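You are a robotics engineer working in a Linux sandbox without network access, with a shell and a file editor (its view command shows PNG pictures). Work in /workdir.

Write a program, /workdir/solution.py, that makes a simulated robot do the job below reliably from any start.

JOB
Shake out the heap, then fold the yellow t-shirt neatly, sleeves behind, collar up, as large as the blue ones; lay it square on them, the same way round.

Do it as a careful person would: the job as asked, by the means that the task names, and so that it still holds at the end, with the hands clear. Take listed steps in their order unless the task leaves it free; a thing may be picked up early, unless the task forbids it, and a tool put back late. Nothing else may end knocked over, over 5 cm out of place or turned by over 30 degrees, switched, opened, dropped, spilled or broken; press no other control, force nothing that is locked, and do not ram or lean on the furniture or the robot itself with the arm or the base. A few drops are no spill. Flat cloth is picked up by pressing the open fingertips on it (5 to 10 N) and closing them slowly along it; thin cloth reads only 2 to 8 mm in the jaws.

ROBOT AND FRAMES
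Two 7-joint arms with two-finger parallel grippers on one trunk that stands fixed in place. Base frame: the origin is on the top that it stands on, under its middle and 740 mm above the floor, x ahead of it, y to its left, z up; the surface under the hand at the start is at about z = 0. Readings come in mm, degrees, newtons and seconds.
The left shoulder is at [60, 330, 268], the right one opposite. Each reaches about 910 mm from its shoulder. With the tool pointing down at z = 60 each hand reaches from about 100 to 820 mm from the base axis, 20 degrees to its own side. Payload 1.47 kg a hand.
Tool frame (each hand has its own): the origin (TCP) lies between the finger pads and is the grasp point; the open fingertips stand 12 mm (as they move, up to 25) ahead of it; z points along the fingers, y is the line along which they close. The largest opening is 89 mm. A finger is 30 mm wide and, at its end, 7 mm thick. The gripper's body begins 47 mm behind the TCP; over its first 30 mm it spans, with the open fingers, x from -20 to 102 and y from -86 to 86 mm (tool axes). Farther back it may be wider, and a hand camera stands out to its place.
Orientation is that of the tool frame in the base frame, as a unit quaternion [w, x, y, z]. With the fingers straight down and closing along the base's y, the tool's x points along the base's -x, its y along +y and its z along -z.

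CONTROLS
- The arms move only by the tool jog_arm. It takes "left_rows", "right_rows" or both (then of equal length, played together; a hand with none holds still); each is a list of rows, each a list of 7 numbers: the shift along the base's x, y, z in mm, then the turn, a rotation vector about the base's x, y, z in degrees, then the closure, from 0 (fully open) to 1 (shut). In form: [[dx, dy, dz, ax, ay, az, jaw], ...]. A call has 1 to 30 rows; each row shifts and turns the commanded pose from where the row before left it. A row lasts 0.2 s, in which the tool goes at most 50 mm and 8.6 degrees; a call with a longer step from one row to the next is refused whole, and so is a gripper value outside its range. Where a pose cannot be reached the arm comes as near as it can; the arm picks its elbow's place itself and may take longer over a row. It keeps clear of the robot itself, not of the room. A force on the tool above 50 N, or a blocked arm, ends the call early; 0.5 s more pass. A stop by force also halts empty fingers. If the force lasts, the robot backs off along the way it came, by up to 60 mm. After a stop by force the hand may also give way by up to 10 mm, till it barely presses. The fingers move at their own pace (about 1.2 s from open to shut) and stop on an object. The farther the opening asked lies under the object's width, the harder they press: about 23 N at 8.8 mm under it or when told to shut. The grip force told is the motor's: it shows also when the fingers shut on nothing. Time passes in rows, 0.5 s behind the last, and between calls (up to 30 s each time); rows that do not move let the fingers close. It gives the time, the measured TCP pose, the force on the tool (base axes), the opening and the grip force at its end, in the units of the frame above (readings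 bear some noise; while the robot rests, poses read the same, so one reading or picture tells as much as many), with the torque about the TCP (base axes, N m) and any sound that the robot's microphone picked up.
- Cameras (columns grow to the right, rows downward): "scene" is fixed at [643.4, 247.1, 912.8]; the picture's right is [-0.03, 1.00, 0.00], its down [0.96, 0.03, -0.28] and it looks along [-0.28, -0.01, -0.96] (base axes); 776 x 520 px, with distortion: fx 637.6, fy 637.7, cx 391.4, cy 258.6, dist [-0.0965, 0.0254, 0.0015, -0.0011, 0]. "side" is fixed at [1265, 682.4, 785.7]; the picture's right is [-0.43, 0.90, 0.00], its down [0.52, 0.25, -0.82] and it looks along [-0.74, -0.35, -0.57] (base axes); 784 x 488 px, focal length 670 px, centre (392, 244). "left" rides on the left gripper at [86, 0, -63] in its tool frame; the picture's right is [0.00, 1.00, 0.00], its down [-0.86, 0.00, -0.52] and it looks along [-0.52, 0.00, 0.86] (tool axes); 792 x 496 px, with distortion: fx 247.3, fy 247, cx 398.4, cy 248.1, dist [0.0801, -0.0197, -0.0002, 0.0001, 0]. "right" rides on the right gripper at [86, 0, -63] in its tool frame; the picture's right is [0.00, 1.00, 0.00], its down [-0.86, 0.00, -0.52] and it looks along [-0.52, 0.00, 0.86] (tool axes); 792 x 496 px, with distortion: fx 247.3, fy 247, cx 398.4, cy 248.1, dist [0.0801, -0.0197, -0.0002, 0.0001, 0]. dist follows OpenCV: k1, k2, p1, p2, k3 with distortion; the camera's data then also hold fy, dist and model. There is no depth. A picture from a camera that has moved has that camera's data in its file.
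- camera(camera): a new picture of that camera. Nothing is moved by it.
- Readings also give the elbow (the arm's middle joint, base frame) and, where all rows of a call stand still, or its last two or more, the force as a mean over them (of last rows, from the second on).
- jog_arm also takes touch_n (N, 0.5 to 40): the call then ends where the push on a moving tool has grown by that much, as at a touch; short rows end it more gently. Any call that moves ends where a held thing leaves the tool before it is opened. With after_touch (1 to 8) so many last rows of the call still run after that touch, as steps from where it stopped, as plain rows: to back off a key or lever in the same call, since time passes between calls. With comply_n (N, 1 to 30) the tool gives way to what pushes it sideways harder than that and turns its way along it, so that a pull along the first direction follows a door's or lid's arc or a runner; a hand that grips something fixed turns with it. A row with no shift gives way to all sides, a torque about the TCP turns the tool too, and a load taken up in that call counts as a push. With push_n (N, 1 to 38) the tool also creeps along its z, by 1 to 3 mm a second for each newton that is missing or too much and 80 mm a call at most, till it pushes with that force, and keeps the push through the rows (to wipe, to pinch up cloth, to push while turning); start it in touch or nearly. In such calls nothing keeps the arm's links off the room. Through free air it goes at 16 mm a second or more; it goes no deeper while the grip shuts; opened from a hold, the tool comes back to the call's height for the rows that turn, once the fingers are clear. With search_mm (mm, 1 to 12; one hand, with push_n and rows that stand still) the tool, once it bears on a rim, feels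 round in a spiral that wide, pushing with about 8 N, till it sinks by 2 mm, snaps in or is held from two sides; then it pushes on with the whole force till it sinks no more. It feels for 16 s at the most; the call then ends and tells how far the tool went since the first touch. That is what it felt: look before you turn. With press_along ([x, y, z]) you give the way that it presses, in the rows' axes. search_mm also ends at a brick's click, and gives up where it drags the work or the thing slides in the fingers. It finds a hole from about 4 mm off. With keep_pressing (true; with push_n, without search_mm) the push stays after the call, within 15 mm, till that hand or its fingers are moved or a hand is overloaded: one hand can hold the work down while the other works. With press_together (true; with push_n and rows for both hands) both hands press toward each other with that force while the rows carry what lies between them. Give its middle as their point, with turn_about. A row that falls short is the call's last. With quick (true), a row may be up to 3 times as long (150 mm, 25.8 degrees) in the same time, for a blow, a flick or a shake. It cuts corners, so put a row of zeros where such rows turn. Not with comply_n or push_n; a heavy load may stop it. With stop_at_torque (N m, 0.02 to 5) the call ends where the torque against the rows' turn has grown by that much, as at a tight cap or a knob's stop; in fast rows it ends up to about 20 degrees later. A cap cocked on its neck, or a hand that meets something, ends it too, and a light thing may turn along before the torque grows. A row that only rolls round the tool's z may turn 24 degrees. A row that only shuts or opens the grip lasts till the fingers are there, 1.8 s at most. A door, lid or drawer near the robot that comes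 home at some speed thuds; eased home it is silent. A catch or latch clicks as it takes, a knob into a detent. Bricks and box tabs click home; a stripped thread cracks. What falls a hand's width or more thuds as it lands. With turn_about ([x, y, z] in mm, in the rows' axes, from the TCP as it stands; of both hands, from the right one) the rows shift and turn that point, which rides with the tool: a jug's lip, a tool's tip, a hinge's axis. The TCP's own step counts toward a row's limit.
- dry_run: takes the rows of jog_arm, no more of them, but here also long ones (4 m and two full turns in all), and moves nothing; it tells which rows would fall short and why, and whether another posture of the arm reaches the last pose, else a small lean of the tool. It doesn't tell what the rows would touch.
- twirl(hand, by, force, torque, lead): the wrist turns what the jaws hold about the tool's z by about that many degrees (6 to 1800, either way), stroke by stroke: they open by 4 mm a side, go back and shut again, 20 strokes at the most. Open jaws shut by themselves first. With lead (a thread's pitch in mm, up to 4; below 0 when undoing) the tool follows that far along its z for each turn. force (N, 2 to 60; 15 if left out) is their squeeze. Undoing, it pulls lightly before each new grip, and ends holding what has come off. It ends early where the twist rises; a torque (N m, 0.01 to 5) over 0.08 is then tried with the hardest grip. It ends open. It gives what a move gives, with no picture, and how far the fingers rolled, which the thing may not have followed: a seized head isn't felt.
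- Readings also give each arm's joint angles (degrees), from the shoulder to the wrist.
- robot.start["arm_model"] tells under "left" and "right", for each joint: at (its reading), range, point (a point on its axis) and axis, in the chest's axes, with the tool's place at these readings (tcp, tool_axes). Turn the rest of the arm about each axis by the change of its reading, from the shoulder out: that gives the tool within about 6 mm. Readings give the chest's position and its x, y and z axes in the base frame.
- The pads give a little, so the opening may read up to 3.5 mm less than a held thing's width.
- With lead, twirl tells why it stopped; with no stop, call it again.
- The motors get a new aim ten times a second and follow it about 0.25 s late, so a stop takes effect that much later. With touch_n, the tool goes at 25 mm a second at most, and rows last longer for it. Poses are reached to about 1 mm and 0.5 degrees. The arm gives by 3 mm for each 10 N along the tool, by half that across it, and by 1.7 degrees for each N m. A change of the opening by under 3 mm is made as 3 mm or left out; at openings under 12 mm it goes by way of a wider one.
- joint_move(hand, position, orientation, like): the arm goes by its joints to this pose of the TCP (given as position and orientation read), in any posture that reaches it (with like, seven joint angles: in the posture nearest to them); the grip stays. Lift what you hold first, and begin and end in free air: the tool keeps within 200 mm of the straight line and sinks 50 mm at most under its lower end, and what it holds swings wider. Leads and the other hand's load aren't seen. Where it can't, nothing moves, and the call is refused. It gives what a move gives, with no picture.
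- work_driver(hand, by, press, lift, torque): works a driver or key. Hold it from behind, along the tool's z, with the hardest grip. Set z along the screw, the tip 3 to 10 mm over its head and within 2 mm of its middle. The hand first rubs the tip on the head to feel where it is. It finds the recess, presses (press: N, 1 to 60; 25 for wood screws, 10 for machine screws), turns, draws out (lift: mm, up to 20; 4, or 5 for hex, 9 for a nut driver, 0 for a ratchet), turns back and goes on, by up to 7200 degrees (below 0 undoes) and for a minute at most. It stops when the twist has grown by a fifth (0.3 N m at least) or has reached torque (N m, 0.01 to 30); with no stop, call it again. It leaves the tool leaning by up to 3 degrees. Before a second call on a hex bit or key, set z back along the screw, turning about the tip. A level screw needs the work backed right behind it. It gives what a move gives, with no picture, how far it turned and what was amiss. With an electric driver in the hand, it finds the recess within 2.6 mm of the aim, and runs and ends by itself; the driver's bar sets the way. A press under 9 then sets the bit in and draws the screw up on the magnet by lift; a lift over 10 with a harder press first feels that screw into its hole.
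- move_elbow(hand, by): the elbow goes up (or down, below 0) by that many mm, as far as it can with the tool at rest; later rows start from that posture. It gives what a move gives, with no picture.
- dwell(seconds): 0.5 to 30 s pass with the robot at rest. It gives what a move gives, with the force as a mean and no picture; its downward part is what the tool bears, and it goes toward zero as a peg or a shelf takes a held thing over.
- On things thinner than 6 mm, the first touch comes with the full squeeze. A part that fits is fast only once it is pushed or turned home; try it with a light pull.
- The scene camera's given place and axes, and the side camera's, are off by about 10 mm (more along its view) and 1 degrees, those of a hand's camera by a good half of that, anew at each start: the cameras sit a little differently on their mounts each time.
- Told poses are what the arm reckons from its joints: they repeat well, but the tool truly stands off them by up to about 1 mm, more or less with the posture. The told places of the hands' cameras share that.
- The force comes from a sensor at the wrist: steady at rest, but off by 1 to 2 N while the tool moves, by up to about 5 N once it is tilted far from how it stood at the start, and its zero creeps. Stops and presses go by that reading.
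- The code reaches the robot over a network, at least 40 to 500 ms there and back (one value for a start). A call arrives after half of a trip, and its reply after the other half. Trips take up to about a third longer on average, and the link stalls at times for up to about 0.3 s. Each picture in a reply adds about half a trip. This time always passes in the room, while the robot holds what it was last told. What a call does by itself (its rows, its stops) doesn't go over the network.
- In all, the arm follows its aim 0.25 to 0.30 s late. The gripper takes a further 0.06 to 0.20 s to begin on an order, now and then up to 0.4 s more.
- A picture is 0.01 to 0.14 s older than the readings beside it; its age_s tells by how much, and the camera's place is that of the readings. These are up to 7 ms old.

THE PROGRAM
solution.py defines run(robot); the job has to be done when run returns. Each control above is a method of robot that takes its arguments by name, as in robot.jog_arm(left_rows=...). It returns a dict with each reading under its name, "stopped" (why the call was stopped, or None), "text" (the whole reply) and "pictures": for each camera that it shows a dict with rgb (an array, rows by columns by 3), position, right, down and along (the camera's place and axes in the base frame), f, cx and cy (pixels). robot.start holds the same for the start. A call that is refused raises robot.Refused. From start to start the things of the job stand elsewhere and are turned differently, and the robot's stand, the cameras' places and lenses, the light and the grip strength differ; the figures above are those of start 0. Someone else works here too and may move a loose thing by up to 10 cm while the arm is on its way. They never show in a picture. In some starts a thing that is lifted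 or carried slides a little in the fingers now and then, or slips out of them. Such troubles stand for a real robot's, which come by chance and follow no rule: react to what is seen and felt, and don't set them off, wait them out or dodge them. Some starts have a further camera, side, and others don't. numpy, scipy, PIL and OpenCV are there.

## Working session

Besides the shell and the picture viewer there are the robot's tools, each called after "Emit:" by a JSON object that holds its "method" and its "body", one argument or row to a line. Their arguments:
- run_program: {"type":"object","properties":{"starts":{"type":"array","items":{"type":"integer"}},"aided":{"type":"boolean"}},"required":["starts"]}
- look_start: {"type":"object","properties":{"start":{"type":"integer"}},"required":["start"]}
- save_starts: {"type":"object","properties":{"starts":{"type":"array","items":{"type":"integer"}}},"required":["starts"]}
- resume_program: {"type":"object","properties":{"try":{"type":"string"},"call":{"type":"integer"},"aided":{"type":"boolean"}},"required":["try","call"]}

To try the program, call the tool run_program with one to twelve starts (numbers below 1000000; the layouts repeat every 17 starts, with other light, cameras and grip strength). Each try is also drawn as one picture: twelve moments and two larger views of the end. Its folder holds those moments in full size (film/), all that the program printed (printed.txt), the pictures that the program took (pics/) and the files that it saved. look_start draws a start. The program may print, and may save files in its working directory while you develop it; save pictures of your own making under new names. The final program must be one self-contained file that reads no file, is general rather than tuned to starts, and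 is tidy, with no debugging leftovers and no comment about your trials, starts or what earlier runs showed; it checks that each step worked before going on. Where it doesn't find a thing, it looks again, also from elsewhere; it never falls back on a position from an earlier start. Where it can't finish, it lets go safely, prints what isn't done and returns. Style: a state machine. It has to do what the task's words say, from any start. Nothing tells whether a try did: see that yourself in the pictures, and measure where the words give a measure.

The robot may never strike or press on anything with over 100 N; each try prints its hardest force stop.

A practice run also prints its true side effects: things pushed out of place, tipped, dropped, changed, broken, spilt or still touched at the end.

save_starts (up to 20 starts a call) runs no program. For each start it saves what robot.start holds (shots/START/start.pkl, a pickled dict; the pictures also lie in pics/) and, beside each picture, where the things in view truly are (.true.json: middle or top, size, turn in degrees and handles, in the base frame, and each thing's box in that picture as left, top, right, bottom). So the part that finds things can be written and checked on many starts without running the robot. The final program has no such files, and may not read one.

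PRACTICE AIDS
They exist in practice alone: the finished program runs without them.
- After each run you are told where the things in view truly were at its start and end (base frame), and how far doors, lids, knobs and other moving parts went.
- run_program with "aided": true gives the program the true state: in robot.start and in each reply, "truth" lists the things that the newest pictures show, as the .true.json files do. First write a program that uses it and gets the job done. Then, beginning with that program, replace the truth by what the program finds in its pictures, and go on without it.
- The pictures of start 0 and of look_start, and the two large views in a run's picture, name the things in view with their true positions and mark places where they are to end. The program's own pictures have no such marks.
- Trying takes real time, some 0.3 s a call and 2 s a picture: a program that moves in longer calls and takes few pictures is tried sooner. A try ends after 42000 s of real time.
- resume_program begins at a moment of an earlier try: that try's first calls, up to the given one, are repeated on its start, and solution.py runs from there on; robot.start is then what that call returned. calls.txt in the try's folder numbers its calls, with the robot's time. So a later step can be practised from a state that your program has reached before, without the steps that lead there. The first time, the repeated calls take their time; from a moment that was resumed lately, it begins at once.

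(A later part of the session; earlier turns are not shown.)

```bash
cd /workdir; cat src/c_body.py src/d_sight.py
```

```text
# ---------------------------------------------------------------- the controls

WIDEST = 89.0
CAMERA_PLACE = np.array([86.0, 0.0, -63.0 - TIP])
CAMERA_AXES = np.array([[0, 1, 0], [-0.857, 0, -0.515], [-0.515, 0, 0.857]])
# The outline of an open finger as its hand's camera sees it, from the middle of its pad.
FINGER_OUTLINE = np.array([(-14.8, 0.4, -18), (-14.8, 0.4, 12), (14.8, 0.4, 12), (14.8, 8.3, 12), (14.8, 8.5, -4)])


def camera_shift(view, opening):
    """How far a hand's camera sits off its told place, in its own axes, by where the dark fingers show."""
    corners = FINGER_OUTLINE + [0, opening / 2, -TIP]
    points = np.concatenate([np.linspace(a, b, 8)[1:-1] for a, b in zip(corners, corners[1:])])
    along = np.repeat(np.diff(corners, axis=0), 6, 0)
    local = (np.r_[points, points * [1, -1, 1]] - CAMERA_PLACE) @ CAMERA_AXES.T
    outward = unit(np.cross(np.r_[along, -along * [1, -1, 1]] @ CAMERA_AXES.T, local))
    shade, shift = np.log(view.rgb.mean(2, dtype=np.float32) + 10), np.zeros(3)
    for step, reach in ((2.5, 2.5), (0.8, 1.0), (0.25, 0.6)):
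        shifts = shift + step * np.array(list(itertools.product(range(-7, 8), repeat=3)))
        smooth = cv2.GaussianBlur(shade, (0, 0), reach)
        beside, on = (cv2.remap(smooth, view.pixels(local - shifts[:, None] + d * outward), None, cv2.INTER_LINEAR)
                      for d in (reach, -reach))
        contrast = np.tanh(beside - on).mean(1)
        shift = shifts[contrast.argmax()]
    return shift * (contrast.max() > 0.3)


def each(value, hand):
    return value[hand] if isinstance(value, dict) else value


def poses(courses, index):
    return {hand: course.pose(index) for hand, course in courses.items()}


class Body:
    """The robot's controls with its newest readings."""

    def __init__(self, robot):
        self.robot, self.now = robot, robot.start
        chest = np.array(robot.start["chest position"], float)
        self.arms = {hand: Arm(robot.start["arm_model"][hand], chest, hand == "left") for hand in HANDS}
        self.opening = {hand: WIDEST for hand in HANDS}
        self.camera_shifts = {hand: camera_shift(View(robot.start["pictures"][hand]), robot.start[hand + "_width"])
                              for hand in HANDS}

    def call(self, control, **arguments):
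        self.now = getattr(self.robot, control)(**arguments)
        return self.now

    def look(self, camera):
        view = View(self.robot.camera(camera=camera)["pictures"][camera])
        view.position += self.camera_shifts.get(camera, np.zeros(3)) @ view.axes
        return view

    def pose(self, hand):
        w, x, y, z = self.now[hand + "_orientation"]
        frame = Rotation.from_quat([x, y, z, w]).as_matrix()
        return self.now[hand + "_position"] + TIP * frame[:, 2], frame

    def posture(self, hand):
        return np.radians(self.now[hand + "_joint angles"])

    def spheres(self, hand):
        return self.arms[hand].spheres(self.posture(hand)[None])[0]

    def width(self, hand):
        return self.now[hand + "_width"]

    def swing(self, hand, goal, splits=3):
        """Go straight by the joints to a posture, in pieces that keep the tool near a straight line."""
        start = self.posture(hand)
        if np.abs(goal - start).max() < 0.02:
            return
        steps = np.linspace(0, 1, 13)[:, None]
        path, frames = self.arms[hand].pose(start + steps * (goal - start))
        direct = (segment_distance(path, path[0], path[-1]).max() < 150
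                  and path[:, 2].min() > min(path[0, 2], path[-1, 2]) - 35)
        if (direct or not splits) and self.arms[hand].plain(goal[None])[0]:
            x, y, z, w = Rotation.from_matrix(frames[-1]).as_quat()
            with contextlib.suppress(self.robot.Refused):
                reply = self.call("joint_move", hand=hand, position=(path[-1] - TIP * frames[-1, :, 2]).tolist(),
                                  orientation=[float(w), float(x), float(y), float(z)],
                                  like=np.degrees(goal).tolist())
                if reply["stopped"]:
                    raise Trouble(f"the {hand} arm was stopped: {reply['stopped']}")
                return
        if not splits:
            Rows(self, [hand]).to({hand: (path[-1], frames[-1])}).play()
            return
        self.swing(hand, (start + goal) / 2, splits - 1)
        if np.abs(self.posture(hand) - (start + goal) / 2).max() < 0.2:
            self.swing(hand, goal, splits - 1)


class Rows:
    """Rows for one hand or both, built from poses and then played."""

    def __init__(self, body, hands):
        self.body = body
        self.poses = {hand: body.pose(hand) for hand in hands}
        self.opening = {hand: body.opening[hand] for hand in hands}
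        self.rows = {hand: [] for hand in hands}

    def to(self, poses, speed=240.0, opening=None, least=1):
        """Go to the poses at a speed in mm/s, the jaws going evenly to an opening, or each to its own."""
        shifts = {hand: place - self.poses[hand][0] - TIP * (frame - self.poses[hand][1])[:, 2]
                  for hand, (place, frame) in poses.items()}
        turns = {hand: np.degrees(turn_between(self.poses[hand][1], poses[hand][1])) for hand in poses}
        count = max(least, *(int(np.ceil(max(norm(shifts[hand]) * 5 / speed, norm(turns[hand]) / max(8.2, speed / 30))))
                             for hand in poses))
        for hand in poses:
            goal = self.opening[hand] if opening is None else each(opening, hand)
            for gap in np.linspace(self.opening[hand], goal, count + 1)[1:]:
                self.rows[hand].append(np.r_[shifts[hand] / count, turns[hand] / count, 1 - gap / WIDEST])
            self.poses[hand], self.opening[hand] = poses[hand], goal
        return self

    def by(self, shift, speed=240.0, opening=None, least=1):
        """Shift all hands alike, or each by its own shift."""
        return self.to({hand: (place + each(shift, hand), frame) for hand, (place, frame) in self.poses.items()},
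                       speed, opening, least)

    def along(self, courses, keys, speed):
        for key in keys:
            self.to(poses(courses, key), speed)
        return self

    def rest(self, count):
        return self.by(np.zeros(3), least=count)

    def play(self, **options):
        rows = {hand: np.array(rows) for hand, rows in self.rows.items()}
        for first in range(0, len(next(iter(rows.values()))), 30):
            part = {hand: rows[hand][first:first + 30] for hand in rows}
            if any(norm(r[:, :3]).max() > 49.9 or norm(r[:, 3:6]).max() > 8.5 for r in part.values()):
                options["quick"] = True
            reply = self.body.call("jog_arm", **{hand + "_rows": part[hand].tolist() for hand in part}, **options)
            for hand in part:
                reached = part[hand][-1, 6] == part[hand][0, 6] or not reply["stopped"]
                self.body.opening[hand] = (1 - part[hand][-1, 6]) * WIDEST if reached else self.body.width(hand)
            if reply["stopped"] and "touch_n" not in options:
                raise Trouble(f"the move was stopped: {reply['stopped']}")
            if reply["stopped"]:
                return
        for hand, (place, _) in self.poses.items():
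            if "push_n" not in options and norm(self.body.pose(hand)[0] - place) > 45:
                raise Trouble(f"the {hand} hand did not get where it was sent")


# ---------------------------------------------------------------- seeing

FINGER_SPHERES = np.array([(0, side * y, z - TIP, r) for side in (-1, 1)
                           for y, z, r in ((49, 3, 15), (50, -14, 17), (54, -32, 21), (72, -48, 24))]
                          + [(0, 0, -110, 44)], float)
POLE_SPHERES = np.array([(*(np.array(a) + t * np.subtract(b, a)), radius + 8) for a, b, radius in POLE
                         for t in np.linspace(0, 1, int(norm(np.subtract(b, a)) / radius) + 2)])


def tints(rgb, blur=0.8):
    """Warmth (yellow against blue), redness (red against green) and brightness of each pixel."""
    smooth = cv2.GaussianBlur(rgb.astype(np.float32), (0, 0), blur) + 3
    red, green, blue = np.moveaxis(np.log(smooth), -1, 0)
    return (red + green) / 2 - blue, red - green, smooth.mean(2)


def yellowness(rgb):
    """Above 0 on the yellow shirt."""
    warmth, redness, brightness = tints(rgb)
    least = 0.54 - 0.14 * np.clip((35 - brightness) / 20, 0, 1)
    return np.minimum(warmth - least, np.minimum(redness + 0.05, 0.3 + 0.2 * warmth - redness) * 3)


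def blueness(rgb):
    """Above 0 on the blue shirts."""
    warmth, redness, _ = tints(rgb, 1.2)
    return np.minimum(-0.09 - warmth, -0.1 - redness)


def grey_warmth(warmth, redness, brightness):
    """The warmth of grey things in a picture: the colder of its two peaks, grey and wood."""
    usable = (brightness > 45) & (brightness < 235) & (redness > -0.2)
    counts, edges = np.histogram(warmth[usable], bins=120, range=(-0.4, 0.8))
    counts, levels = np.sqrt(ndi.gaussian_filter1d(counts.astype(float), 2.5)), (edges[1:] + edges[:-1]) / 2
    wood = ndi.maximum_filter1d(np.r_[counts[27:], np.zeros(27)], 11)
    score = (counts + 0.05 * counts.max()) * (wood + 0.25 * counts.max()) * np.exp(-((levels - 0.04) / 0.3) ** 2)
    return levels[score.argmax()]


def find_room(views, bases):
    """Fit the table's outline to the wood in the views; the walls are where no veined floor shows beyond it."""
    step = 6
    line = np.arange(-1410, 1411, step)
    cells = np.stack([*np.meshgrid(line, line, indexing="ij"), np.zeros((len(line),) * 2)], -1)
    wood, plain, veins = np.zeros((3,) + cells.shape[:2], np.float32)
    for view in views:
        warmth, redness, brightness = tints(view.rgb, 1.2)
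        warmth = warmth - grey_warmth(warmth, redness, brightness)
        telling = (brightness > 35) & (warmth > -0.2) & (warmth < 0.8) & (redness > -0.25)
        votes = np.where(telling, np.where(warmth > 0.135, 1, -1), 0).astype(np.float32)
        shade = np.log(view.rgb.mean(2, dtype=np.float32) + 5)
        grain = np.abs(cv2.GaussianBlur(shade, (0, 0), 1.5) - cv2.GaussianBlur(shade, (0, 0), 4))
        grain = cv2.medianBlur(np.clip(grain * 3000, 0, 255).astype(np.uint8), 31).astype(np.float32)
        pixels = view.project(cells)
        votes = cv2.remap(votes, pixels, None, cv2.INTER_NEAREST) * (norm(cells - view.position) < 3 * view.position[2])
        wood += votes > 0
        plain += votes < 0
        veins += (votes < 0) * cv2.remap(grain, pixels, None, cv2.INTER_NEAREST)
    score = np.where(wood > 0, 1, np.where(plain > 0, -0.6, 0)).astype(np.float32)
    fits = []
    for angle in np.arange(180.0):
        turned = cv2.warpAffine(score, cv2.getRotationMatrix2D((len(line) // 2,) * 2, -angle, 1), score.shape)
        inside = cv2.boxFilter(turned, -1, (int(TABLE_DEPTH / step), int(TABLE_LENGTH / step)),
                               normalize=False, borderType=cv2.BORDER_CONSTANT)
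        for base in bases:
            inside[np.abs(line - base @ heading(angle)) > TABLE_LENGTH / 2 - 30] = -1e8
            inside[:, np.abs(line - base @ heading(angle + 90)) > TABLE_DEPTH / 2 - 30] = -1e8
        i, j = np.unravel_index(inside.argmax(), inside.shape)
        fits.append((inside[i, j], angle, line[i], line[j]))
    _, angle, middle_u, middle_v = max(fits)
    u, v = cells @ heading(angle) - middle_u, cells @ heading(angle + 90) - middle_v
    known = (plain > 0) & (wood == 0)

    def floor_share(beyond, beside):
        strip = known & (beyond > 30) & (beyond < 300) & beside
        return (veins[strip] > 25 * plain[strip]).sum() / (50 + strip.sum())

    side = np.sign(sum(s * (floor_share(s * u - TABLE_LENGTH / 2, np.abs(v) < 300)
                            - floor_share(s * v - TABLE_DEPTH / 2, np.abs(u) < TABLE_LENGTH / 2)) for s in (1, -1))) or 1
    return Room(angle - 180 * (side < 0), side * middle_u + TABLE_LENGTH / 2, side * middle_v + TABLE_DEPTH / 2)


def unhidden(eye, points, spheres):
    """Whether each point can be seen from the eye past the spheres (x, y, z, radius). Eyes may be many."""
    rays = points - eye[..., None, :]
    length = norm(rays)[..., None]
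    centres = spheres[..., :3] - eye[..., None, :]
    along = rays @ np.swapaxes(centres, -1, -2) / length
    nearest = np.clip(along, 0, length)
    squares = (centres ** 2).sum(-1)[..., None, :] - 2 * along * nearest + nearest ** 2
    return (squares > spheres[..., None, :, 3] ** 2).all(-1)


def with_radii(centres, radii):
    return np.concatenate([centres, np.broadcast_to(radii[:, None], centres.shape[:-1] + (1,))], -1)


def own_blinds(centres, position, frame):
    """The spheres of an arm that can stand before its own hand camera."""
    fingers = position[..., None, :] + FINGER_SPHERES[:, :3] @ np.swapaxes(frame, -1, -2)
    return np.concatenate([with_radii(centres[..., :WRIST, :], RADII[:WRIST] + 10),
                           with_radii(fingers, FINGER_SPHERES[:, 3])], -2)


class Grid:
    """Level cells; columns run along the base's x, rows along its y."""

    def __init__(self, origin, step):
        self.origin, self.step = origin, step

    def index(self, points):
        return (np.asarray(points)[..., :2] - self.origin[:2]) / self.step

    def place(self, indices):
        indices = np.asarray(indices, float)
        return np.concatenate([self.origin[:2] + indices * self.step, 0 * indices[..., :1]], -1)

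    def at(self, values, points):
        column, row = np.moveaxis(self.index(points), -1, 0)
        found = ndi.map_coordinates(values, [np.ravel(row), np.ravel(column)], order=1, mode="nearest")
        return found.reshape(row.shape)


class Chart(Grid):
    """A square as seen from above, put together from views, the most trusted first.
    What it shows is taken to lie at a height over the table or, if draped, over the table and the pile."""

    def __init__(self, centre, half, views, room, height, draped=True, step=2.0):
        super().__init__(at_height(centre, height) - [half, half, 0], step)
        line = np.arange(int(2 * half / step) // 5 * 5) * step
        self.cells = self.origin + np.stack([*np.meshgrid(line, line), np.zeros((len(line),) * 2)], -1)
        self.cells[..., 2] += draped * room.ground(self.cells)
        self.near_table = room.on_table(self.cells) > -70
        self.source = np.full(self.cells.shape[:2], -1)
        self.layers = []
        coarse = self.cells[2::5, 2::5]
        for index, view in enumerate(views):
            pixels = view.project(self.cells)
            clear = unhidden(view.position, coarse.reshape(-1, 3), view.blinds).reshape(coarse.shape[:2])
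            if view.position[2] > SHELF_HEIGHT:
                for level in (SHELF_HEIGHT, min(SHELF_HEIGHT + 200, view.position[2])):
                    crossing = coarse + (view.position - coarse) * level / view.position[2]
                    clear &= crossing @ room.axes[1] < room.wall - SHELF_DEPTH - 15
            seen = np.kron(clear, np.ones((5, 5), bool))
            seen &= view.holds(pixels)
            self.source[seen & (self.source < 0)] = index
            self.layers.append((view, pixels))

    def merged(self, measure, unknown=-1):
        """A measure of the pictures, laid out on the chart."""
        layers = [cv2.remap(measure(view.rgb), pixels, None, cv2.INTER_LINEAR) for view, pixels in self.layers]
        merged = np.full_like(layers[0], unknown)
        for index, values in enumerate(layers):
            merged[self.source == index] = values[self.source == index]
        return merged

    def outline(self, colour, least=4000.0):
        """The outline of the largest patch of a colour, or None."""
        mask = largest_patch((self.merged(colour) > 0) & self.near_table)
        return Outline(self, mask) if mask.sum() * self.step ** 2 > least else None

    def hidden(self, points):
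        """Whether no view shows these points."""
        return self.at(np.pad(self.source[1:-1, 1:-1] < 0, 1, constant_values=True).astype(float), points) > 0


def largest_patch(mask):
    labels, count = ndi.label(ndi.binary_opening(mask, iterations=1))
    if not count:
        return np.zeros_like(mask)
    return ndi.binary_fill_holes(labels == np.bincount(labels.ravel())[1:].argmax() + 1)


class Outline:
    """The outline of a patch on a grid: its rim in steps of about 8 mm, with the way inward at each."""

    def __init__(self, grid, mask):
        self.grid, self.mask = grid, mask
        self.area = mask.sum() * grid.step ** 2
        inner, outer = (cv2.distanceTransform(m.astype(np.uint8), cv2.DIST_L2, 5) for m in (mask, ~mask))
        self.depth = (inner - outer - mask + 0.5) * grid.step
        stride = int(8 / grid.step)
        self.points = grid.place(np.argwhere(mask[::stride, ::stride])[:, ::-1] * stride)
        self.centre = self.points.mean(0)
        contour = max(cv2.findContours(mask.astype(np.uint8), cv2.RETR_EXTERNAL, cv2.CHAIN_APPROX_NONE)[0], key=len)
        line = ndi.gaussian_filter1d(grid.place(contour[::-1, 0]), 3.5 / grid.step, axis=0, mode="wrap")
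        line = np.r_[line, line[:1]]
        along = np.r_[0, np.cumsum(norm(np.diff(line, axis=0)))]
        steps = np.linspace(0, along[-1], max(int(along[-1] / 8), 8), endpoint=False)
        self.rim = np.stack([np.interp(steps, along, column) for column in line.T], 1)
        self.inward = np.cross(UP, unit(ndi.gaussian_filter1d(self.rim, 2.2, axis=0, order=1, mode="wrap")))

    def inside(self, points):
        """How far inside the outline the points lie."""
        return self.grid.at(self.depth, points)

    def extent(self, start, direction):
        """How far the patch reaches from a point in a direction."""
        steps = np.arange(0, 400.0)
        return np.max(steps[self.inside(start + steps[:, None] * direction) > 0], initial=0)

    def box(self, eye=None, height=0.0):
        """The rectangle along the patch's four edges. An eye beyond an edge also sees the flank under it."""
        angle = cv2.minAreaRect(self.rim[:, :2].astype(np.float32))[2]
        for _ in range(3):
            frame, edges, slopes = Frame(self.centre, angle), [], []
            for outward in heading(angle + np.array([-90.0, 0, 90, 180])):
                out, along = (self.rim - frame.origin) @ outward, (self.rim - frame.origin) @ np.cross(UP, outward)
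                on_edge = (out > 0) & (np.abs(along - (along.max() + along.min()) / 2) < 0.36 * np.ptp(along))
                edges.append(np.percentile(out[on_edge], 60))
                slopes.append(np.polyfit(along[on_edge], out[on_edge], 1)[0])
                if eye is not None:
                    edges[-1] -= max((eye - frame.origin) @ outward - edges[-1], 0) * height / eye[2]
            angle -= np.degrees(np.median(slopes))
        right, top, left, bottom = edges
        return Box(frame.at([(right - left) / 2, (top - bottom) / 2]), frame.angle, [right + left, top + bottom], height)

    def features(self):
        """The shape as seen from each point of the rim, in that point's own axes."""
        count = len(self.rim)
        axes = np.stack([self.inward, np.cross(self.inward, UP)], 1)
        steps = np.array([2, 4, 7, 12, 20, 34])
        steps = np.r_[steps, -steps]
        neighbours = self.rim[(np.arange(count)[:, None] + steps) % count] - self.rim[:, None]
        neighbours = neighbours @ np.swapaxes(axes, 1, 2) / (4.0 * np.abs(steps)[:, None])
        radii = np.repeat([45.0, 95, 170, 270, 390], 9)
        fan = heading(np.outer([34, 30, 26, 20, 15], np.arange(-4, 5)).ravel())[:, :2] * radii[:, None]
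        around = np.tanh(self.inside(self.rim[:, None] + fan @ axes) / (0.3 * radii))
        middle = (axes @ (self.centre - self.rim)[..., None])[..., 0] / 120
        whole = np.tile([self.area / 4e4 - 2.7, count / 50 - 3.5], (count, 1))
        return np.c_[neighbours.reshape(count, -1), around, middle, whole].astype(np.float32)


# The right half of the flat shirt's outline, from the middle of the hem.
HEM, ARMPIT, CUFF, SLEEVE_TIP = (170, 0), (170, 265), (206, 260), (262, 340)
SHOULDER_TIP, NECK_SIDE, NAPE = (149, 427), (54, 473), (0, 462)
LENGTH = NECK_SIDE[1]


def pattern(folds=None):
    """Points round the flat shirt. Folds tell for each side (1, -1) that is folded in how far out the fold lies."""
    halves = []
    for side in (1, -1):
        corners = [HEM, ARMPIT, CUFF, SLEEVE_TIP, SHOULDER_TIP]
        if folds and side in folds:
            corners = [(folds[side], 0), (folds[side], np.interp(folds[side], *zip(NECK_SIDE, SHOULDER_TIP)))]
        corners = np.array([(0, 0), *corners, NECK_SIDE, NAPE]) * [side, 1]
        halves += [np.linspace(a, b, int(norm(b - a) / 15) + 1, endpoint=False) for a, b in zip(corners, corners[1:])]
    return np.concatenate(halves)


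def fit_pattern(outline, points, guesses):
    """The frame near one of the guesses in which the points lie best on the outline."""
    def depths(pose):
        return np.r_[outline.inside(Frame([pose[0], pose[1], 0], pose[2] / 3).at(points)), 0.3 * (pose - first)]

    fits = []
    for guess in guesses:
        pose = first = np.r_[guess.origin[:2], 3 * guess.angle]
        for scale in (40, 7):
            fit = least_squares(depths, pose, loss="cauchy", f_scale=scale, max_nfev=25,
                                jac=lambda p: np.stack([depths(p + d) - depths(p - d) for d in np.eye(3)], 1) / 2)
            pose = fit.x
        fits.append((fit.cost, pose))
    pose = min(fits, key=lambda fit: fit[0])[1]
    return Frame([pose[0], pose[1], 0], pose[2] / 3)


def find_collar(views, frame, neck, height, play=24):
    """Look for the dark band of the front neckline under a point of the frame. Gives its contrast and its shift."""
    arc = np.radians(np.arange(-60, 61, 6.0))
    normal = np.stack([np.sin(arc), -np.cos(arc)], 1)
    shifts = np.stack(np.meshgrid(*[np.arange(-play, play + 1, 2.0)] * 2), -1).reshape(-1, 2)
    best = (0.0, np.zeros(2))
    for view in views:
        probes = frame.at(neck + 70 * normal[::4]) + height * UP
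        pixels = view.project(probes)
        if not (unhidden(view.position, probes, view.blinds).all() and view.holds(pixels).all()):
            continue
        shade = np.log(cv2.GaussianBlur(view.rgb.mean(2, dtype=np.float32), (0, 0), 1.1) + 5)
        for radius in (50, 58, 66):
            rings = [np.add(neck, [0, radius - 64]) + shifts[:, None] + (radius + d) * normal for d in (-11, 0, 11)]
            inner, band, outer = (cv2.remap(shade, view.project(frame.at(ring) + height * UP), None, cv2.INTER_LINEAR)
                                  for ring in rings)
            contrast = np.clip(np.minimum(inner, outer) - band, -0.1, 0.12).mean(1)
            best = max(best, (contrast.max(), shifts[contrast.argmax()]), key=lambda found: found[0])
    return best
```

```bash
cd /workdir; cat src/e_moves.py
```

```text
# ---------------------------------------------------------------- moving the hands

PINCH_FORCE, TAUT = 5.0, 3.5
DEPTH = 11.0                # how far inside an edge the middle of the jaws is set
HOVER = 105.0
STEEPEST = 54.0             # the most that the tool may lean in a pinch


class Reach:
    """A coarse table of how hard it is for a hand to be at a place, with its best lean."""
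    LEVELS = np.array([5, 140, 280, 420, 560, 700])
    LINE = np.arange(-960, 961, 40.0)

    def __init__(self, planner, hand):
        arm = planner.arms[hand]
        self.base = arm.base
        cells = np.stack(np.meshgrid(self.LINE, self.LINE, self.LEVELS, indexing="ij"), -1)
        near = (norm(cells[..., :2]) < 960) & (planner.room.on_table(cells + arm.base) > -330)
        away = cells[near]
        costs = np.full(len(away), 40.0)
        for extra, swivel in ((0, 0), (25, 0), (-25, 0), (0, 0.6), (0, -0.6), (0, 1.1), (0, -1.1)):
            hard = (costs > 2) & (norm(away) < (850 if swivel else 1200))
            low, around = away[hard, 2] < 100, bearing(away[hard])
            lean = np.minimum(easy_lean(away[hard]) + extra, np.where(low, STEEPEST, 90))
            q, miss = arm.postures(away[hard] + arm.base, tool_down(around, lean, around), swivel)
            strain = planner.strain(hand, q, miss, planner.columns[other(hand)])
            costs[hard] = np.minimum(costs[hard], strain + (lean / np.where(low, 25, 70)) ** 2 + 2 * swivel ** 2)
        self.costs = np.full(near.shape, 40.0)
        self.costs[near] = np.minimum(costs + (np.maximum(240 - norm(away[:, :2]), 0) / 55) ** 2, 40)

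    def cost(self, points):
        x, y, z = np.moveaxis(points - self.base, -1, 0)
        index = [(x - self.LINE[0]) / 40, (y - self.LINE[0]) / 40, np.interp(z, self.LEVELS, range(len(self.LEVELS)))]
        return ndi.map_coordinates(self.costs, np.reshape(index, (3, -1)), order=1, mode="nearest").reshape(x.shape)

    def path_cost(self, paths):
        """The worst cost along paths (..., stages, 3); the arm cannot sweep through the pole."""
        away = paths - self.base
        beside, beyond = away @ np.cross(UP, -self.base) > 0, away @ unit(-self.base) > norm(self.base) - 40
        swept = (beside[..., 1:] != beside[..., :-1]) & (beyond[..., 1:] | beyond[..., :-1])
        return self.cost(paths).max(-1) + 40 * swept.any(-1)

    def bones(self, points):
        """Roughly where the arm is, from the upper arm to the gripper, with its hand at these points."""
        away, shoulder = points - self.base, self.base + 268 * UP
        lean = np.radians(easy_lean(away))[..., None]
        back = np.cos(lean) * UP - np.sin(lean) * unit(away * [1, 1, 0])
        wrist = points + 272 * back
        span = wrist - shoulder
        rise = np.sqrt(np.maximum(345 ** 2 - norm(span) ** 2 / 4, 0))[..., None]
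        elbow = shoulder + 0.46 * span + rise * unit(UP - unit(span) * unit(span)[..., 2:])
        return np.stack([(shoulder + elbow) / 2, elbow, (2 * elbow + wrist) / 3, (elbow + 2 * wrist) / 3, wrist,
                         points + 170 * back, points + 70 * back], -2)


class Grip:
    """A grasp of an edge with all its layers: one finger stands on the cloth and stays there,
    the other is set down beside the cloth and sweeps the edge against the first."""

    def __init__(self, edge, outward, depth=DEPTH, play=15.0):
        self.outward, self.opening, self.play = unit(at_height(outward, 0)), 2 * depth + 12, play
        self.middle = edge - depth * self.outward
        self.held = self.middle - 0.4 * self.opening * self.outward

    def yaws(self, base):
        """The tool's yaws that close the jaws across the edge, the easier first. A tool that has to lean
        far must close across its lean instead, so that both fingers touch."""
        radial = bearing(self.held - base)
        turn = wrap(2 * (bearing(self.outward) + 90 - radial)) / 2
        allowed = np.interp(easy_lean(self.middle - base), [3, 15, 35], [90, 45, 12])
        if allowed < 90:
            return [radial + np.clip(turn, -allowed, allowed)]
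        return [radial + turn, radial + turn - np.copysign(180, turn)]

    def keys(self, yaw, base):
        pitch = min(22 + easy_lean(self.middle - base), STEEPEST)
        lean = -6 * (self.outward @ heading(yaw + 90)) * heading(yaw + 90)
        return [Key(self.middle + UP * HOVER, yaw, 12, pitch + 10, self.play + 10, lean),
                Key(self.middle, yaw, 0, pitch, self.play, lean)]


def lean_apart(keys):
    """Where two hands come close, point their fingers toward each other so that the wrists have room."""
    for pair in zip(*keys.values()) if len(keys) == 2 else ():
        for key, partner in (pair, pair[::-1]):
            toward = (partner.position - key.position) * [1, 1, 0]
            lean = np.clip((230 - norm(toward)) / 5, 0, 18) * unit(toward)
            key.lean = key.lean + (lean if key.roll else (lean @ heading(key.yaw)) * heading(key.yaw))


class Handler:
    """Moves the hands about, looks with them, pinches cloth and lets it go."""

    def __init__(self, body, room):
        self.body, self.room = body, room
        self.planner = Planner(body.arms, room)
        self.rng = self.planner.rng
        self.reach = {hand: Reach(self.planner, hand) for hand in HANDS}
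        self.bases = {hand: arm.base for hand, arm in body.arms.items()}
        self.posts = [(np.zeros(3), 46.0)] + [(base, 52.0) for base in self.bases.values()]
        self.stance = None      # the postures of the last look

    def free(self, points, overlap=0.0):
        """How far the points lie from the walls and the robot's feet, and from the table's edges and the pile,
        which they may overlap by so much."""
        gaps = [norm((points - post)[..., :2]) - radius - 12 for post, radius in self.posts]
        return np.minimum.reduce(gaps + [self.room.from_walls(points), self.room.on_table(points) + 0.7 * overlap,
                                         self.room.pile.outside(points) + overlap])

    def pair_cost(self, left, right):
        """How hard it is for the two hands to go along these paths (..., stages, 3) without the arms meeting."""
        cost = np.array(self.reach["left"].path_cost(left) + self.reach["right"].path_cost(right))
        near = cost < 40
        left, right = self.reach["left"].bones(left[near]), self.reach["right"].bones(right[near])
        cost[near] += (np.maximum(175 - sphere_gaps(left, 0, right, 0).min((1, 2)), 0) / 20) ** 2
        return cost

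    # ---- going about with empty hands

    def steps(self, goals):
        """Joint moves that bring the hands to these postures in turn; where they block each other, one steps aside."""
        body, planner = self.body, self.planner

        def orders():
            yield list(goals.items())
            yield list(goals.items())[::-1]
            for hand in HANDS * 3:
                busy = np.linspace(body.posture(other(hand)), goals[other(hand)], 5)
                refuge = self.aside(hand, busy, False)
                if refuge is not None:
                    yield [(hand, refuge), (other(hand), goals[other(hand)]), (hand, goals[hand])]
            for hand, last in zip(HANDS * 4, np.repeat(HANDS * 2, 2)):
                yield [*((arm, planner.tucked(arm)) for arm in (hand, other(hand))),
                       *((arm, goals[arm]) for arm in (other(last), last))]

        for order in orders():
            stands = {hand: body.posture(hand) for hand in HANDS}
            steps = []
            for hand, goal in order:
                if np.abs(goal - stands[hand]).max() < 0.02:
                    continue
                others = body.arms[other(hand)].spheres(stands[other(hand)][None])[0]
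                clear = planner.clearance(hand, goal[None], others)[0] > 4
                route = planner.route(hand, stands[hand], goal, others, HOVER) if clear else None
                if route is None:
                    break
                steps += [(hand, posture) for posture in route]
                stands[hand] = goal
            else:
                return steps
        raise Trouble("there is no free way for the arms")

    def travel(self, goals):
        """Bring empty hands to these postures, planning anew where an arm comes out otherwise than asked."""
        goals = {**{hand: self.body.posture(hand) for hand in HANDS}, **goals}
        for _ in range(4):
            for hand, posture in self.steps(goals):
                self.body.swing(hand, posture)
                arrived = posture is goals[hand] or np.array_equal(posture, goals[hand])
                if arrived:
                    goals[hand] = self.body.posture(hand)
                if np.abs(self.body.posture(hand) - posture).max() > 0.2:
                    break
            else:
                return
        raise Trouble("the arms do not take the postures asked")

    def resting(self, hand, count):
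        """Postures in which an empty hand may wait, its present one first, and their misses."""
        arm, rng = self.body.arms[hand], self.rng
        around = rng.uniform(-150, 150, count)
        places = arm.base + heading(around) * rng.uniform(220, 500, (count, 1)) + UP * rng.uniform(180, 310, (count, 1))
        q, miss = arm.postures(places, tool_down(around + rng.uniform(-60, 60, count)), rng.normal(0, 0.3, count))
        miss += 99 * ~arm.plain(q)
        q[0], miss[0] = self.body.posture(hand), 0
        return q, miss

    def aside(self, hand, postures, carrying=True):
        """A posture for an idle hand, clear of the other arm in these postures and of what hangs from it; or None."""
        arm, now = self.body.arms[hand], self.body.posture(hand)
        q, miss = self.resting(hand, 250)
        busy = self.body.arms[other(hand)].spheres(np.r_[postures, (postures[1:] + postures[:-1]) / 2])[:, 4:]
        cloth = np.array([at_height(p, z) for p in busy[:, -1] for z in np.arange(0, p[2], 130)])
        centres = arm.spheres(q)[:, 4:]
        gap = sphere_gaps(centres, RADII[4:], busy.reshape(-1, 3), np.tile(RADII[4:], len(busy))).min(1)
        brush = sphere_gaps(centres, RADII[4:], cloth, 0).min(1) if carrying else np.inf
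        strain = self.planner.strain(hand, q, miss)
        cost = strain + (np.maximum(70 - gap, 0) / 20) ** 2 + (np.maximum(150 - brush, 0) / 50) ** 2 + self.effort(now, q)
        cost[0] -= 1
        best = cost.argmin()
        return q[best] if gap[best] > 20 and strain[best] < 10 else None

    @staticmethod
    def effort(start, goals):
        """How far the postures are from the start; swinging the whole arm round counts most, above all past the pole."""
        past_pole = (goals[..., 0] + 0.7 * goals[..., 2] > 1.85) != (start[0] + 0.7 * start[2] > 1.85)
        return 0.5 * np.abs(goals - start).max(-1) + 0.8 * (goals[..., 0] - start[0]) ** 2 + 4 * past_pole

    def lookout(self, hand, points, weights, others, watcher=None):
        """A posture in which the hand's camera sees the most of the points, from as steeply above as can be."""
        arm, count = self.body.arms[hand], 260
        middle = np.average(points, 0, weights + 1e-6)
        size = np.clip(norm(points - middle).max(), 170, 330)
        eyes = middle + self.rng.normal(size=(count, 3)) * [130, 130, 0]
        eyes += (arm.base - middle) * self.rng.uniform(0, 0.7, (count, 1)) ** 2
        eyes[:, 2] = size * self.rng.uniform(1.15, 1.9, count).clip(260 / size, 600 / size)
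        level = tool_down(bearing(eyes - arm.base) + self.rng.uniform(-130, 130, count))
        aim = unit(middle + self.rng.normal(size=(count, 3)) * [40, 40, 0] - eyes)
        pivot = np.cross(level @ unit([-0.33, 0, 0.94]), aim)
        frames = spin(unit(pivot) * np.arcsin(norm(pivot))[:, None]) @ level
        places = eyes - frames @ CAMERA_PLACE
        q, miss = arm.postures(places, frames, self.rng.normal(0, 0.3, count))
        miss += 99 * ~arm.plain(q)
        if watcher is not None:
            # The second arm may as well stay where it is, or step aside, if it cannot see more.
            q[:40], miss[:40] = self.resting(hand, 40)
            places[:40], frames[:40] = arm.pose(q[:40])
            eyes = places + frames @ CAMERA_PLACE
        centres = arm.spheres(q)
        local = (points - eyes[:, None]) @ frames @ CAMERA_AXES.T
        seen = (np.abs(local[..., 0]) < 1.35 * local[..., 2]) & (np.abs(local[..., 1]) < 0.9 * local[..., 2])
        seen &= unhidden(eyes, points, own_blinds(centres, places, frames))
        seen &= unhidden(eyes, points, np.r_[POLE_SPHERES, with_radii(others, RADII + 12)])
        steep = np.abs(unit(eyes[:, None] - points)[..., 2])
        strain = self.planner.strain(hand, q, miss, others)
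        cost = (strain + 100 * (strain > 5) + 0.5 * self.effort(self.body.posture(hand), q)
                + 12 * np.average(1 - seen * steep ** 1.5, 1, weights + 1e-6) + 30 * (places[:, 2] < 175))
        if watcher is not None:
            eye, watched = watcher
            cost += 25 * (~unhidden(np.tile(eye, (count, 1)), watched, with_radii(centres, RADII + 20))).mean(1)
        best = cost.argmin()
        return cost[best], q[best], eyes[best], seen[best]

    def view(self, camera):
        """A new picture, with the spheres that may hide things in it."""
        view = self.body.look(camera)
        view.blinds = np.concatenate([POLE_SPHERES] + [
            own_blinds(self.body.spheres(hand), *self.body.pose(hand)) if hand == camera
            else with_radii(self.body.spheres(hand), RADII + 14) for hand in HANDS])
        return view

    def survey(self, points):
        """Views of the points from both hands and from the scene camera, the best first."""
        points = points[self.rng.permutation(len(points))[:90]]
        ones = np.ones(len(points))
        for _ in range(5):
            found = {hand: self.lookout(hand, points, ones, self.planner.columns[other(hand)]) for hand in HANDS}
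            first = min(HANDS, key=lambda hand: found[hand][0])
            _, posture, eye, seen = found[first]
            others = self.body.arms[first].spheres(posture[None])[0]
            cost, second = self.lookout(other(first), points, ones + 5 * ~seen, others, (eye, points))[:2]
            if cost < 100:
                return self.views_from({other(first): second, first: posture})
        raise Trouble("the hands find no place to look from")

    def views_from(self, stance):
        """The views with the arms in these postures; that of the arm named last comes first."""
        self.travel(stance)
        self.stance = stance
        return [self.view(camera) for camera in (*reversed(stance), "scene")]

    # ---- pinching and carrying

    def plan(self, keys):
        """Courses along the keys of one hand or both, or None."""
        lean_apart(keys)
        for order in [list(keys), list(keys)[::-1]][:len(keys)]:
            courses, others = {}, self.planner.columns[other(order[0])]
            if len(keys) == 2:
                others = np.array([np.r_[others[:GRIPPER], key.position + TOOL_SPHERES[:, 2:3] * key.frame()[:, 2]]
                                   for key in keys[order[1]]])
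            for hand in order:
                course = courses[hand] = self.planner.shape(hand, keys[hand], others)
                if hand != order[-1] and course.strain < 30:
                    # The other hand's path is only a guess so far; it will give way.
                    course.strain = self.planner.roll(hand, course.postures[:1], course.positions[None], course.frames[None])[0][0]
                if course.strain > 10:
                    break
                others = self.body.arms[hand].spheres(courses[hand].postures)
            else:
                return courses
            if len(courses) == 1:
                return None
        return None

    def plan_any(self, options, keys_for):
        """The best grips and courses among options, which hold a grip and its aim for each hand; or None."""
        found = []
        for option in options:
            grips = {hand: grip for hand, (grip, _) in option.items()}
            for yaws in itertools.product(*(grip.yaws(self.bases[hand]) for hand, grip in grips.items())):
                courses = self.plan({hand: keys_for(*option[hand], yaw, self.bases[hand]) for hand, yaw in zip(option, yaws)})
                if courses:
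                    found.append((sum(course.cost for course in courses.values()), grips, courses))
            if found:
                return min(found, key=lambda plan: plan[0])[1:]
        return None

    def hands_for(self, jobs):
        """Ways to give one or two jobs, each a grip and its aim, to the hands: the easier first, with its cost."""
        places = np.array([[grip.middle] for grip, _ in jobs])
        if len(jobs) == 1:
            ways = [(self.reach[hand].path_cost(places[0]), {hand: jobs[0]}) for hand in HANDS]
        else:
            ways = zip(self.pair_cost(places, places[::-1]), (dict(zip(HANDS, jobs)), dict(zip(HANDS, jobs[::-1]))))
        return sorted((way for way in ways if way[0] < 38), key=lambda way: way[0])

    def approach(self, courses):
        """Bring the hands to the courses' first key, and an idle one out of the way."""
        goals = {hand: course.postures[0] for hand, course in courses.items()}
        if len(courses) == 1:
            (hand, course), = courses.items()
            goals = {other(hand): self.aside(other(hand), course.postures), **goals}
            if goals[other(hand)] is None:
                raise Trouble("there is no place for the idle arm")
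        self.travel(goals)
        if not self.can_follow(courses, 0):
            raise Trouble("the arms cannot do the move from the postures they took")

    def can_follow(self, courses, first):
        """Whether the arms can go on from where they are through the courses' keys from this one on."""
        others = None
        for hand, course in courses.items():
            positions, frames = (np.r_[[now], keys[first:]] for now, keys in zip(self.body.pose(hand), (course.positions, course.frames)))
            strain, postures = self.planner.roll(hand, self.body.posture(hand)[None], positions[None], frames[None], others)
            if strain[0] > 14:
                return False
            others = self.body.arms[hand].spheres(postures[0])
        return True

    def pinch(self, grips, courses):
        """Come down to the courses' second key, press lightly and shut the jaws."""
        down, openings = poses(courses, 1), {hand: grip.opening for hand, grip in grips.items()}
        near = {hand: (place + (sag(frame, openings[hand]) - sag(frame, 8.0)) * UP, frame)
                for hand, (place, frame) in down.items()}
        above = {hand: (place + 25 * UP, frame) for hand, (place, frame) in near.items()}
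        Rows(self.body, courses).to(above, 150, openings, 3).to(near, 125).play()
        inward = {hand: frame[:, 1] * (frame[:, 1] @ (grips[hand].held - grips[hand].middle)) * [1, 1, 0]
                  for hand, (_, frame) in down.items()}
        Rows(self.body, courses).rest(3).by(inward, opening=0.0).play(push_n=PINCH_FORCE, press_along=[0, 0, -1])
        self.check_hold(courses)

    def stretch(self, courses, key):
        """Move the hands apart toward a key till the cloth is taut, and narrow the courses to that span.
        If the arms cannot go on so close together, one of them lets go."""
        rows = Rows(self.body, courses)
        rows.by({hand: course.positions[key] - course.positions[key - 1] for hand, course in courses.items()}, 50)
        rows.play(touch_n=TAUT)
        span = norm(self.body.pose("left")[0] - self.body.pose("right")[0]) - 8 * bool(self.body.now["stopped"])
        planned = {hand: course.positions for hand, course in courses.items()}
        middle = sum(planned.values()) / 2
        for hand, course in courses.items():
            course.positions = middle + unit(planned[hand] - middle) * span / 2
        if not self.can_follow(courses, key):
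            Rows(self.body, [min(HANDS, key=self.body.width)]).by(0 * UP, opening=40.0).play()
            for hand, course in courses.items():
                course.positions = planned[hand]

    def check_hold(self, hands):
        for hand in hands:
            if self.body.width(hand) < 1.0:
                raise Trouble(f"the {hand} hand holds no cloth")

    def let_go(self, courses):
        """Open a little, stroke the pinched cloth flat on the way to the last key but one, and leave by the last."""
        gap = max(self.body.width(hand) for hand in courses) + 24
        (Rows(self.body, courses).by(0.6 * UP, opening=gap, least=2).by(0.4 * UP)
         .to(poses(courses, -2), 120).to(poses(courses, -1), 250).by(10 * UP, opening=WIDEST).play())

    def let_go_anywhere(self):
        """After a trouble: lower what hangs from the hands, open them and rise clear of the table."""
        body = self.body
        busy = [hand for hand in HANDS if body.opening[hand] < WIDEST - 5 or body.pose(hand)[0][2] < HOVER - 15]
        if not busy:
            return
        for lowering in (True, False):
            places = {hand: body.pose(hand)[0] for hand in busy}
            shifts = {hand: self.vertical(hand, HOVER + 25 - z if (z > HOVER + 25) == lowering else 0.0)
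                      for hand, (_, _, z) in places.items()}
            if lowering:
                Rows(body, busy).by(shifts).by(3 * UP, opening=60.0, least=4).play()
            else:
                Rows(body, busy).by(shifts, 150).by(3 * UP, opening=WIDEST, least=2).play()

    def vertical(self, hand, wanted):
        """As much of a shift straight up or down as the arm has room for."""
        place, frame = self.body.pose(hand)
        posture, others = self.body.posture(hand)[None], self.body.spheres(other(hand))
        allowed = max(self.planner.strain(hand, posture, 0, others)[0] + 2, 12)
        shares = np.linspace(0, 1, 6)
        positions = place + shares[:, None, None] * np.array([0 * UP, wanted * UP])
        worst = self.planner.roll(hand, np.repeat(posture, 6, 0), positions, np.tile(frame, (6, 2, 1, 1)), others)[0]
        return np.max(shares[worst < allowed], initial=0) * wanted * UP
```

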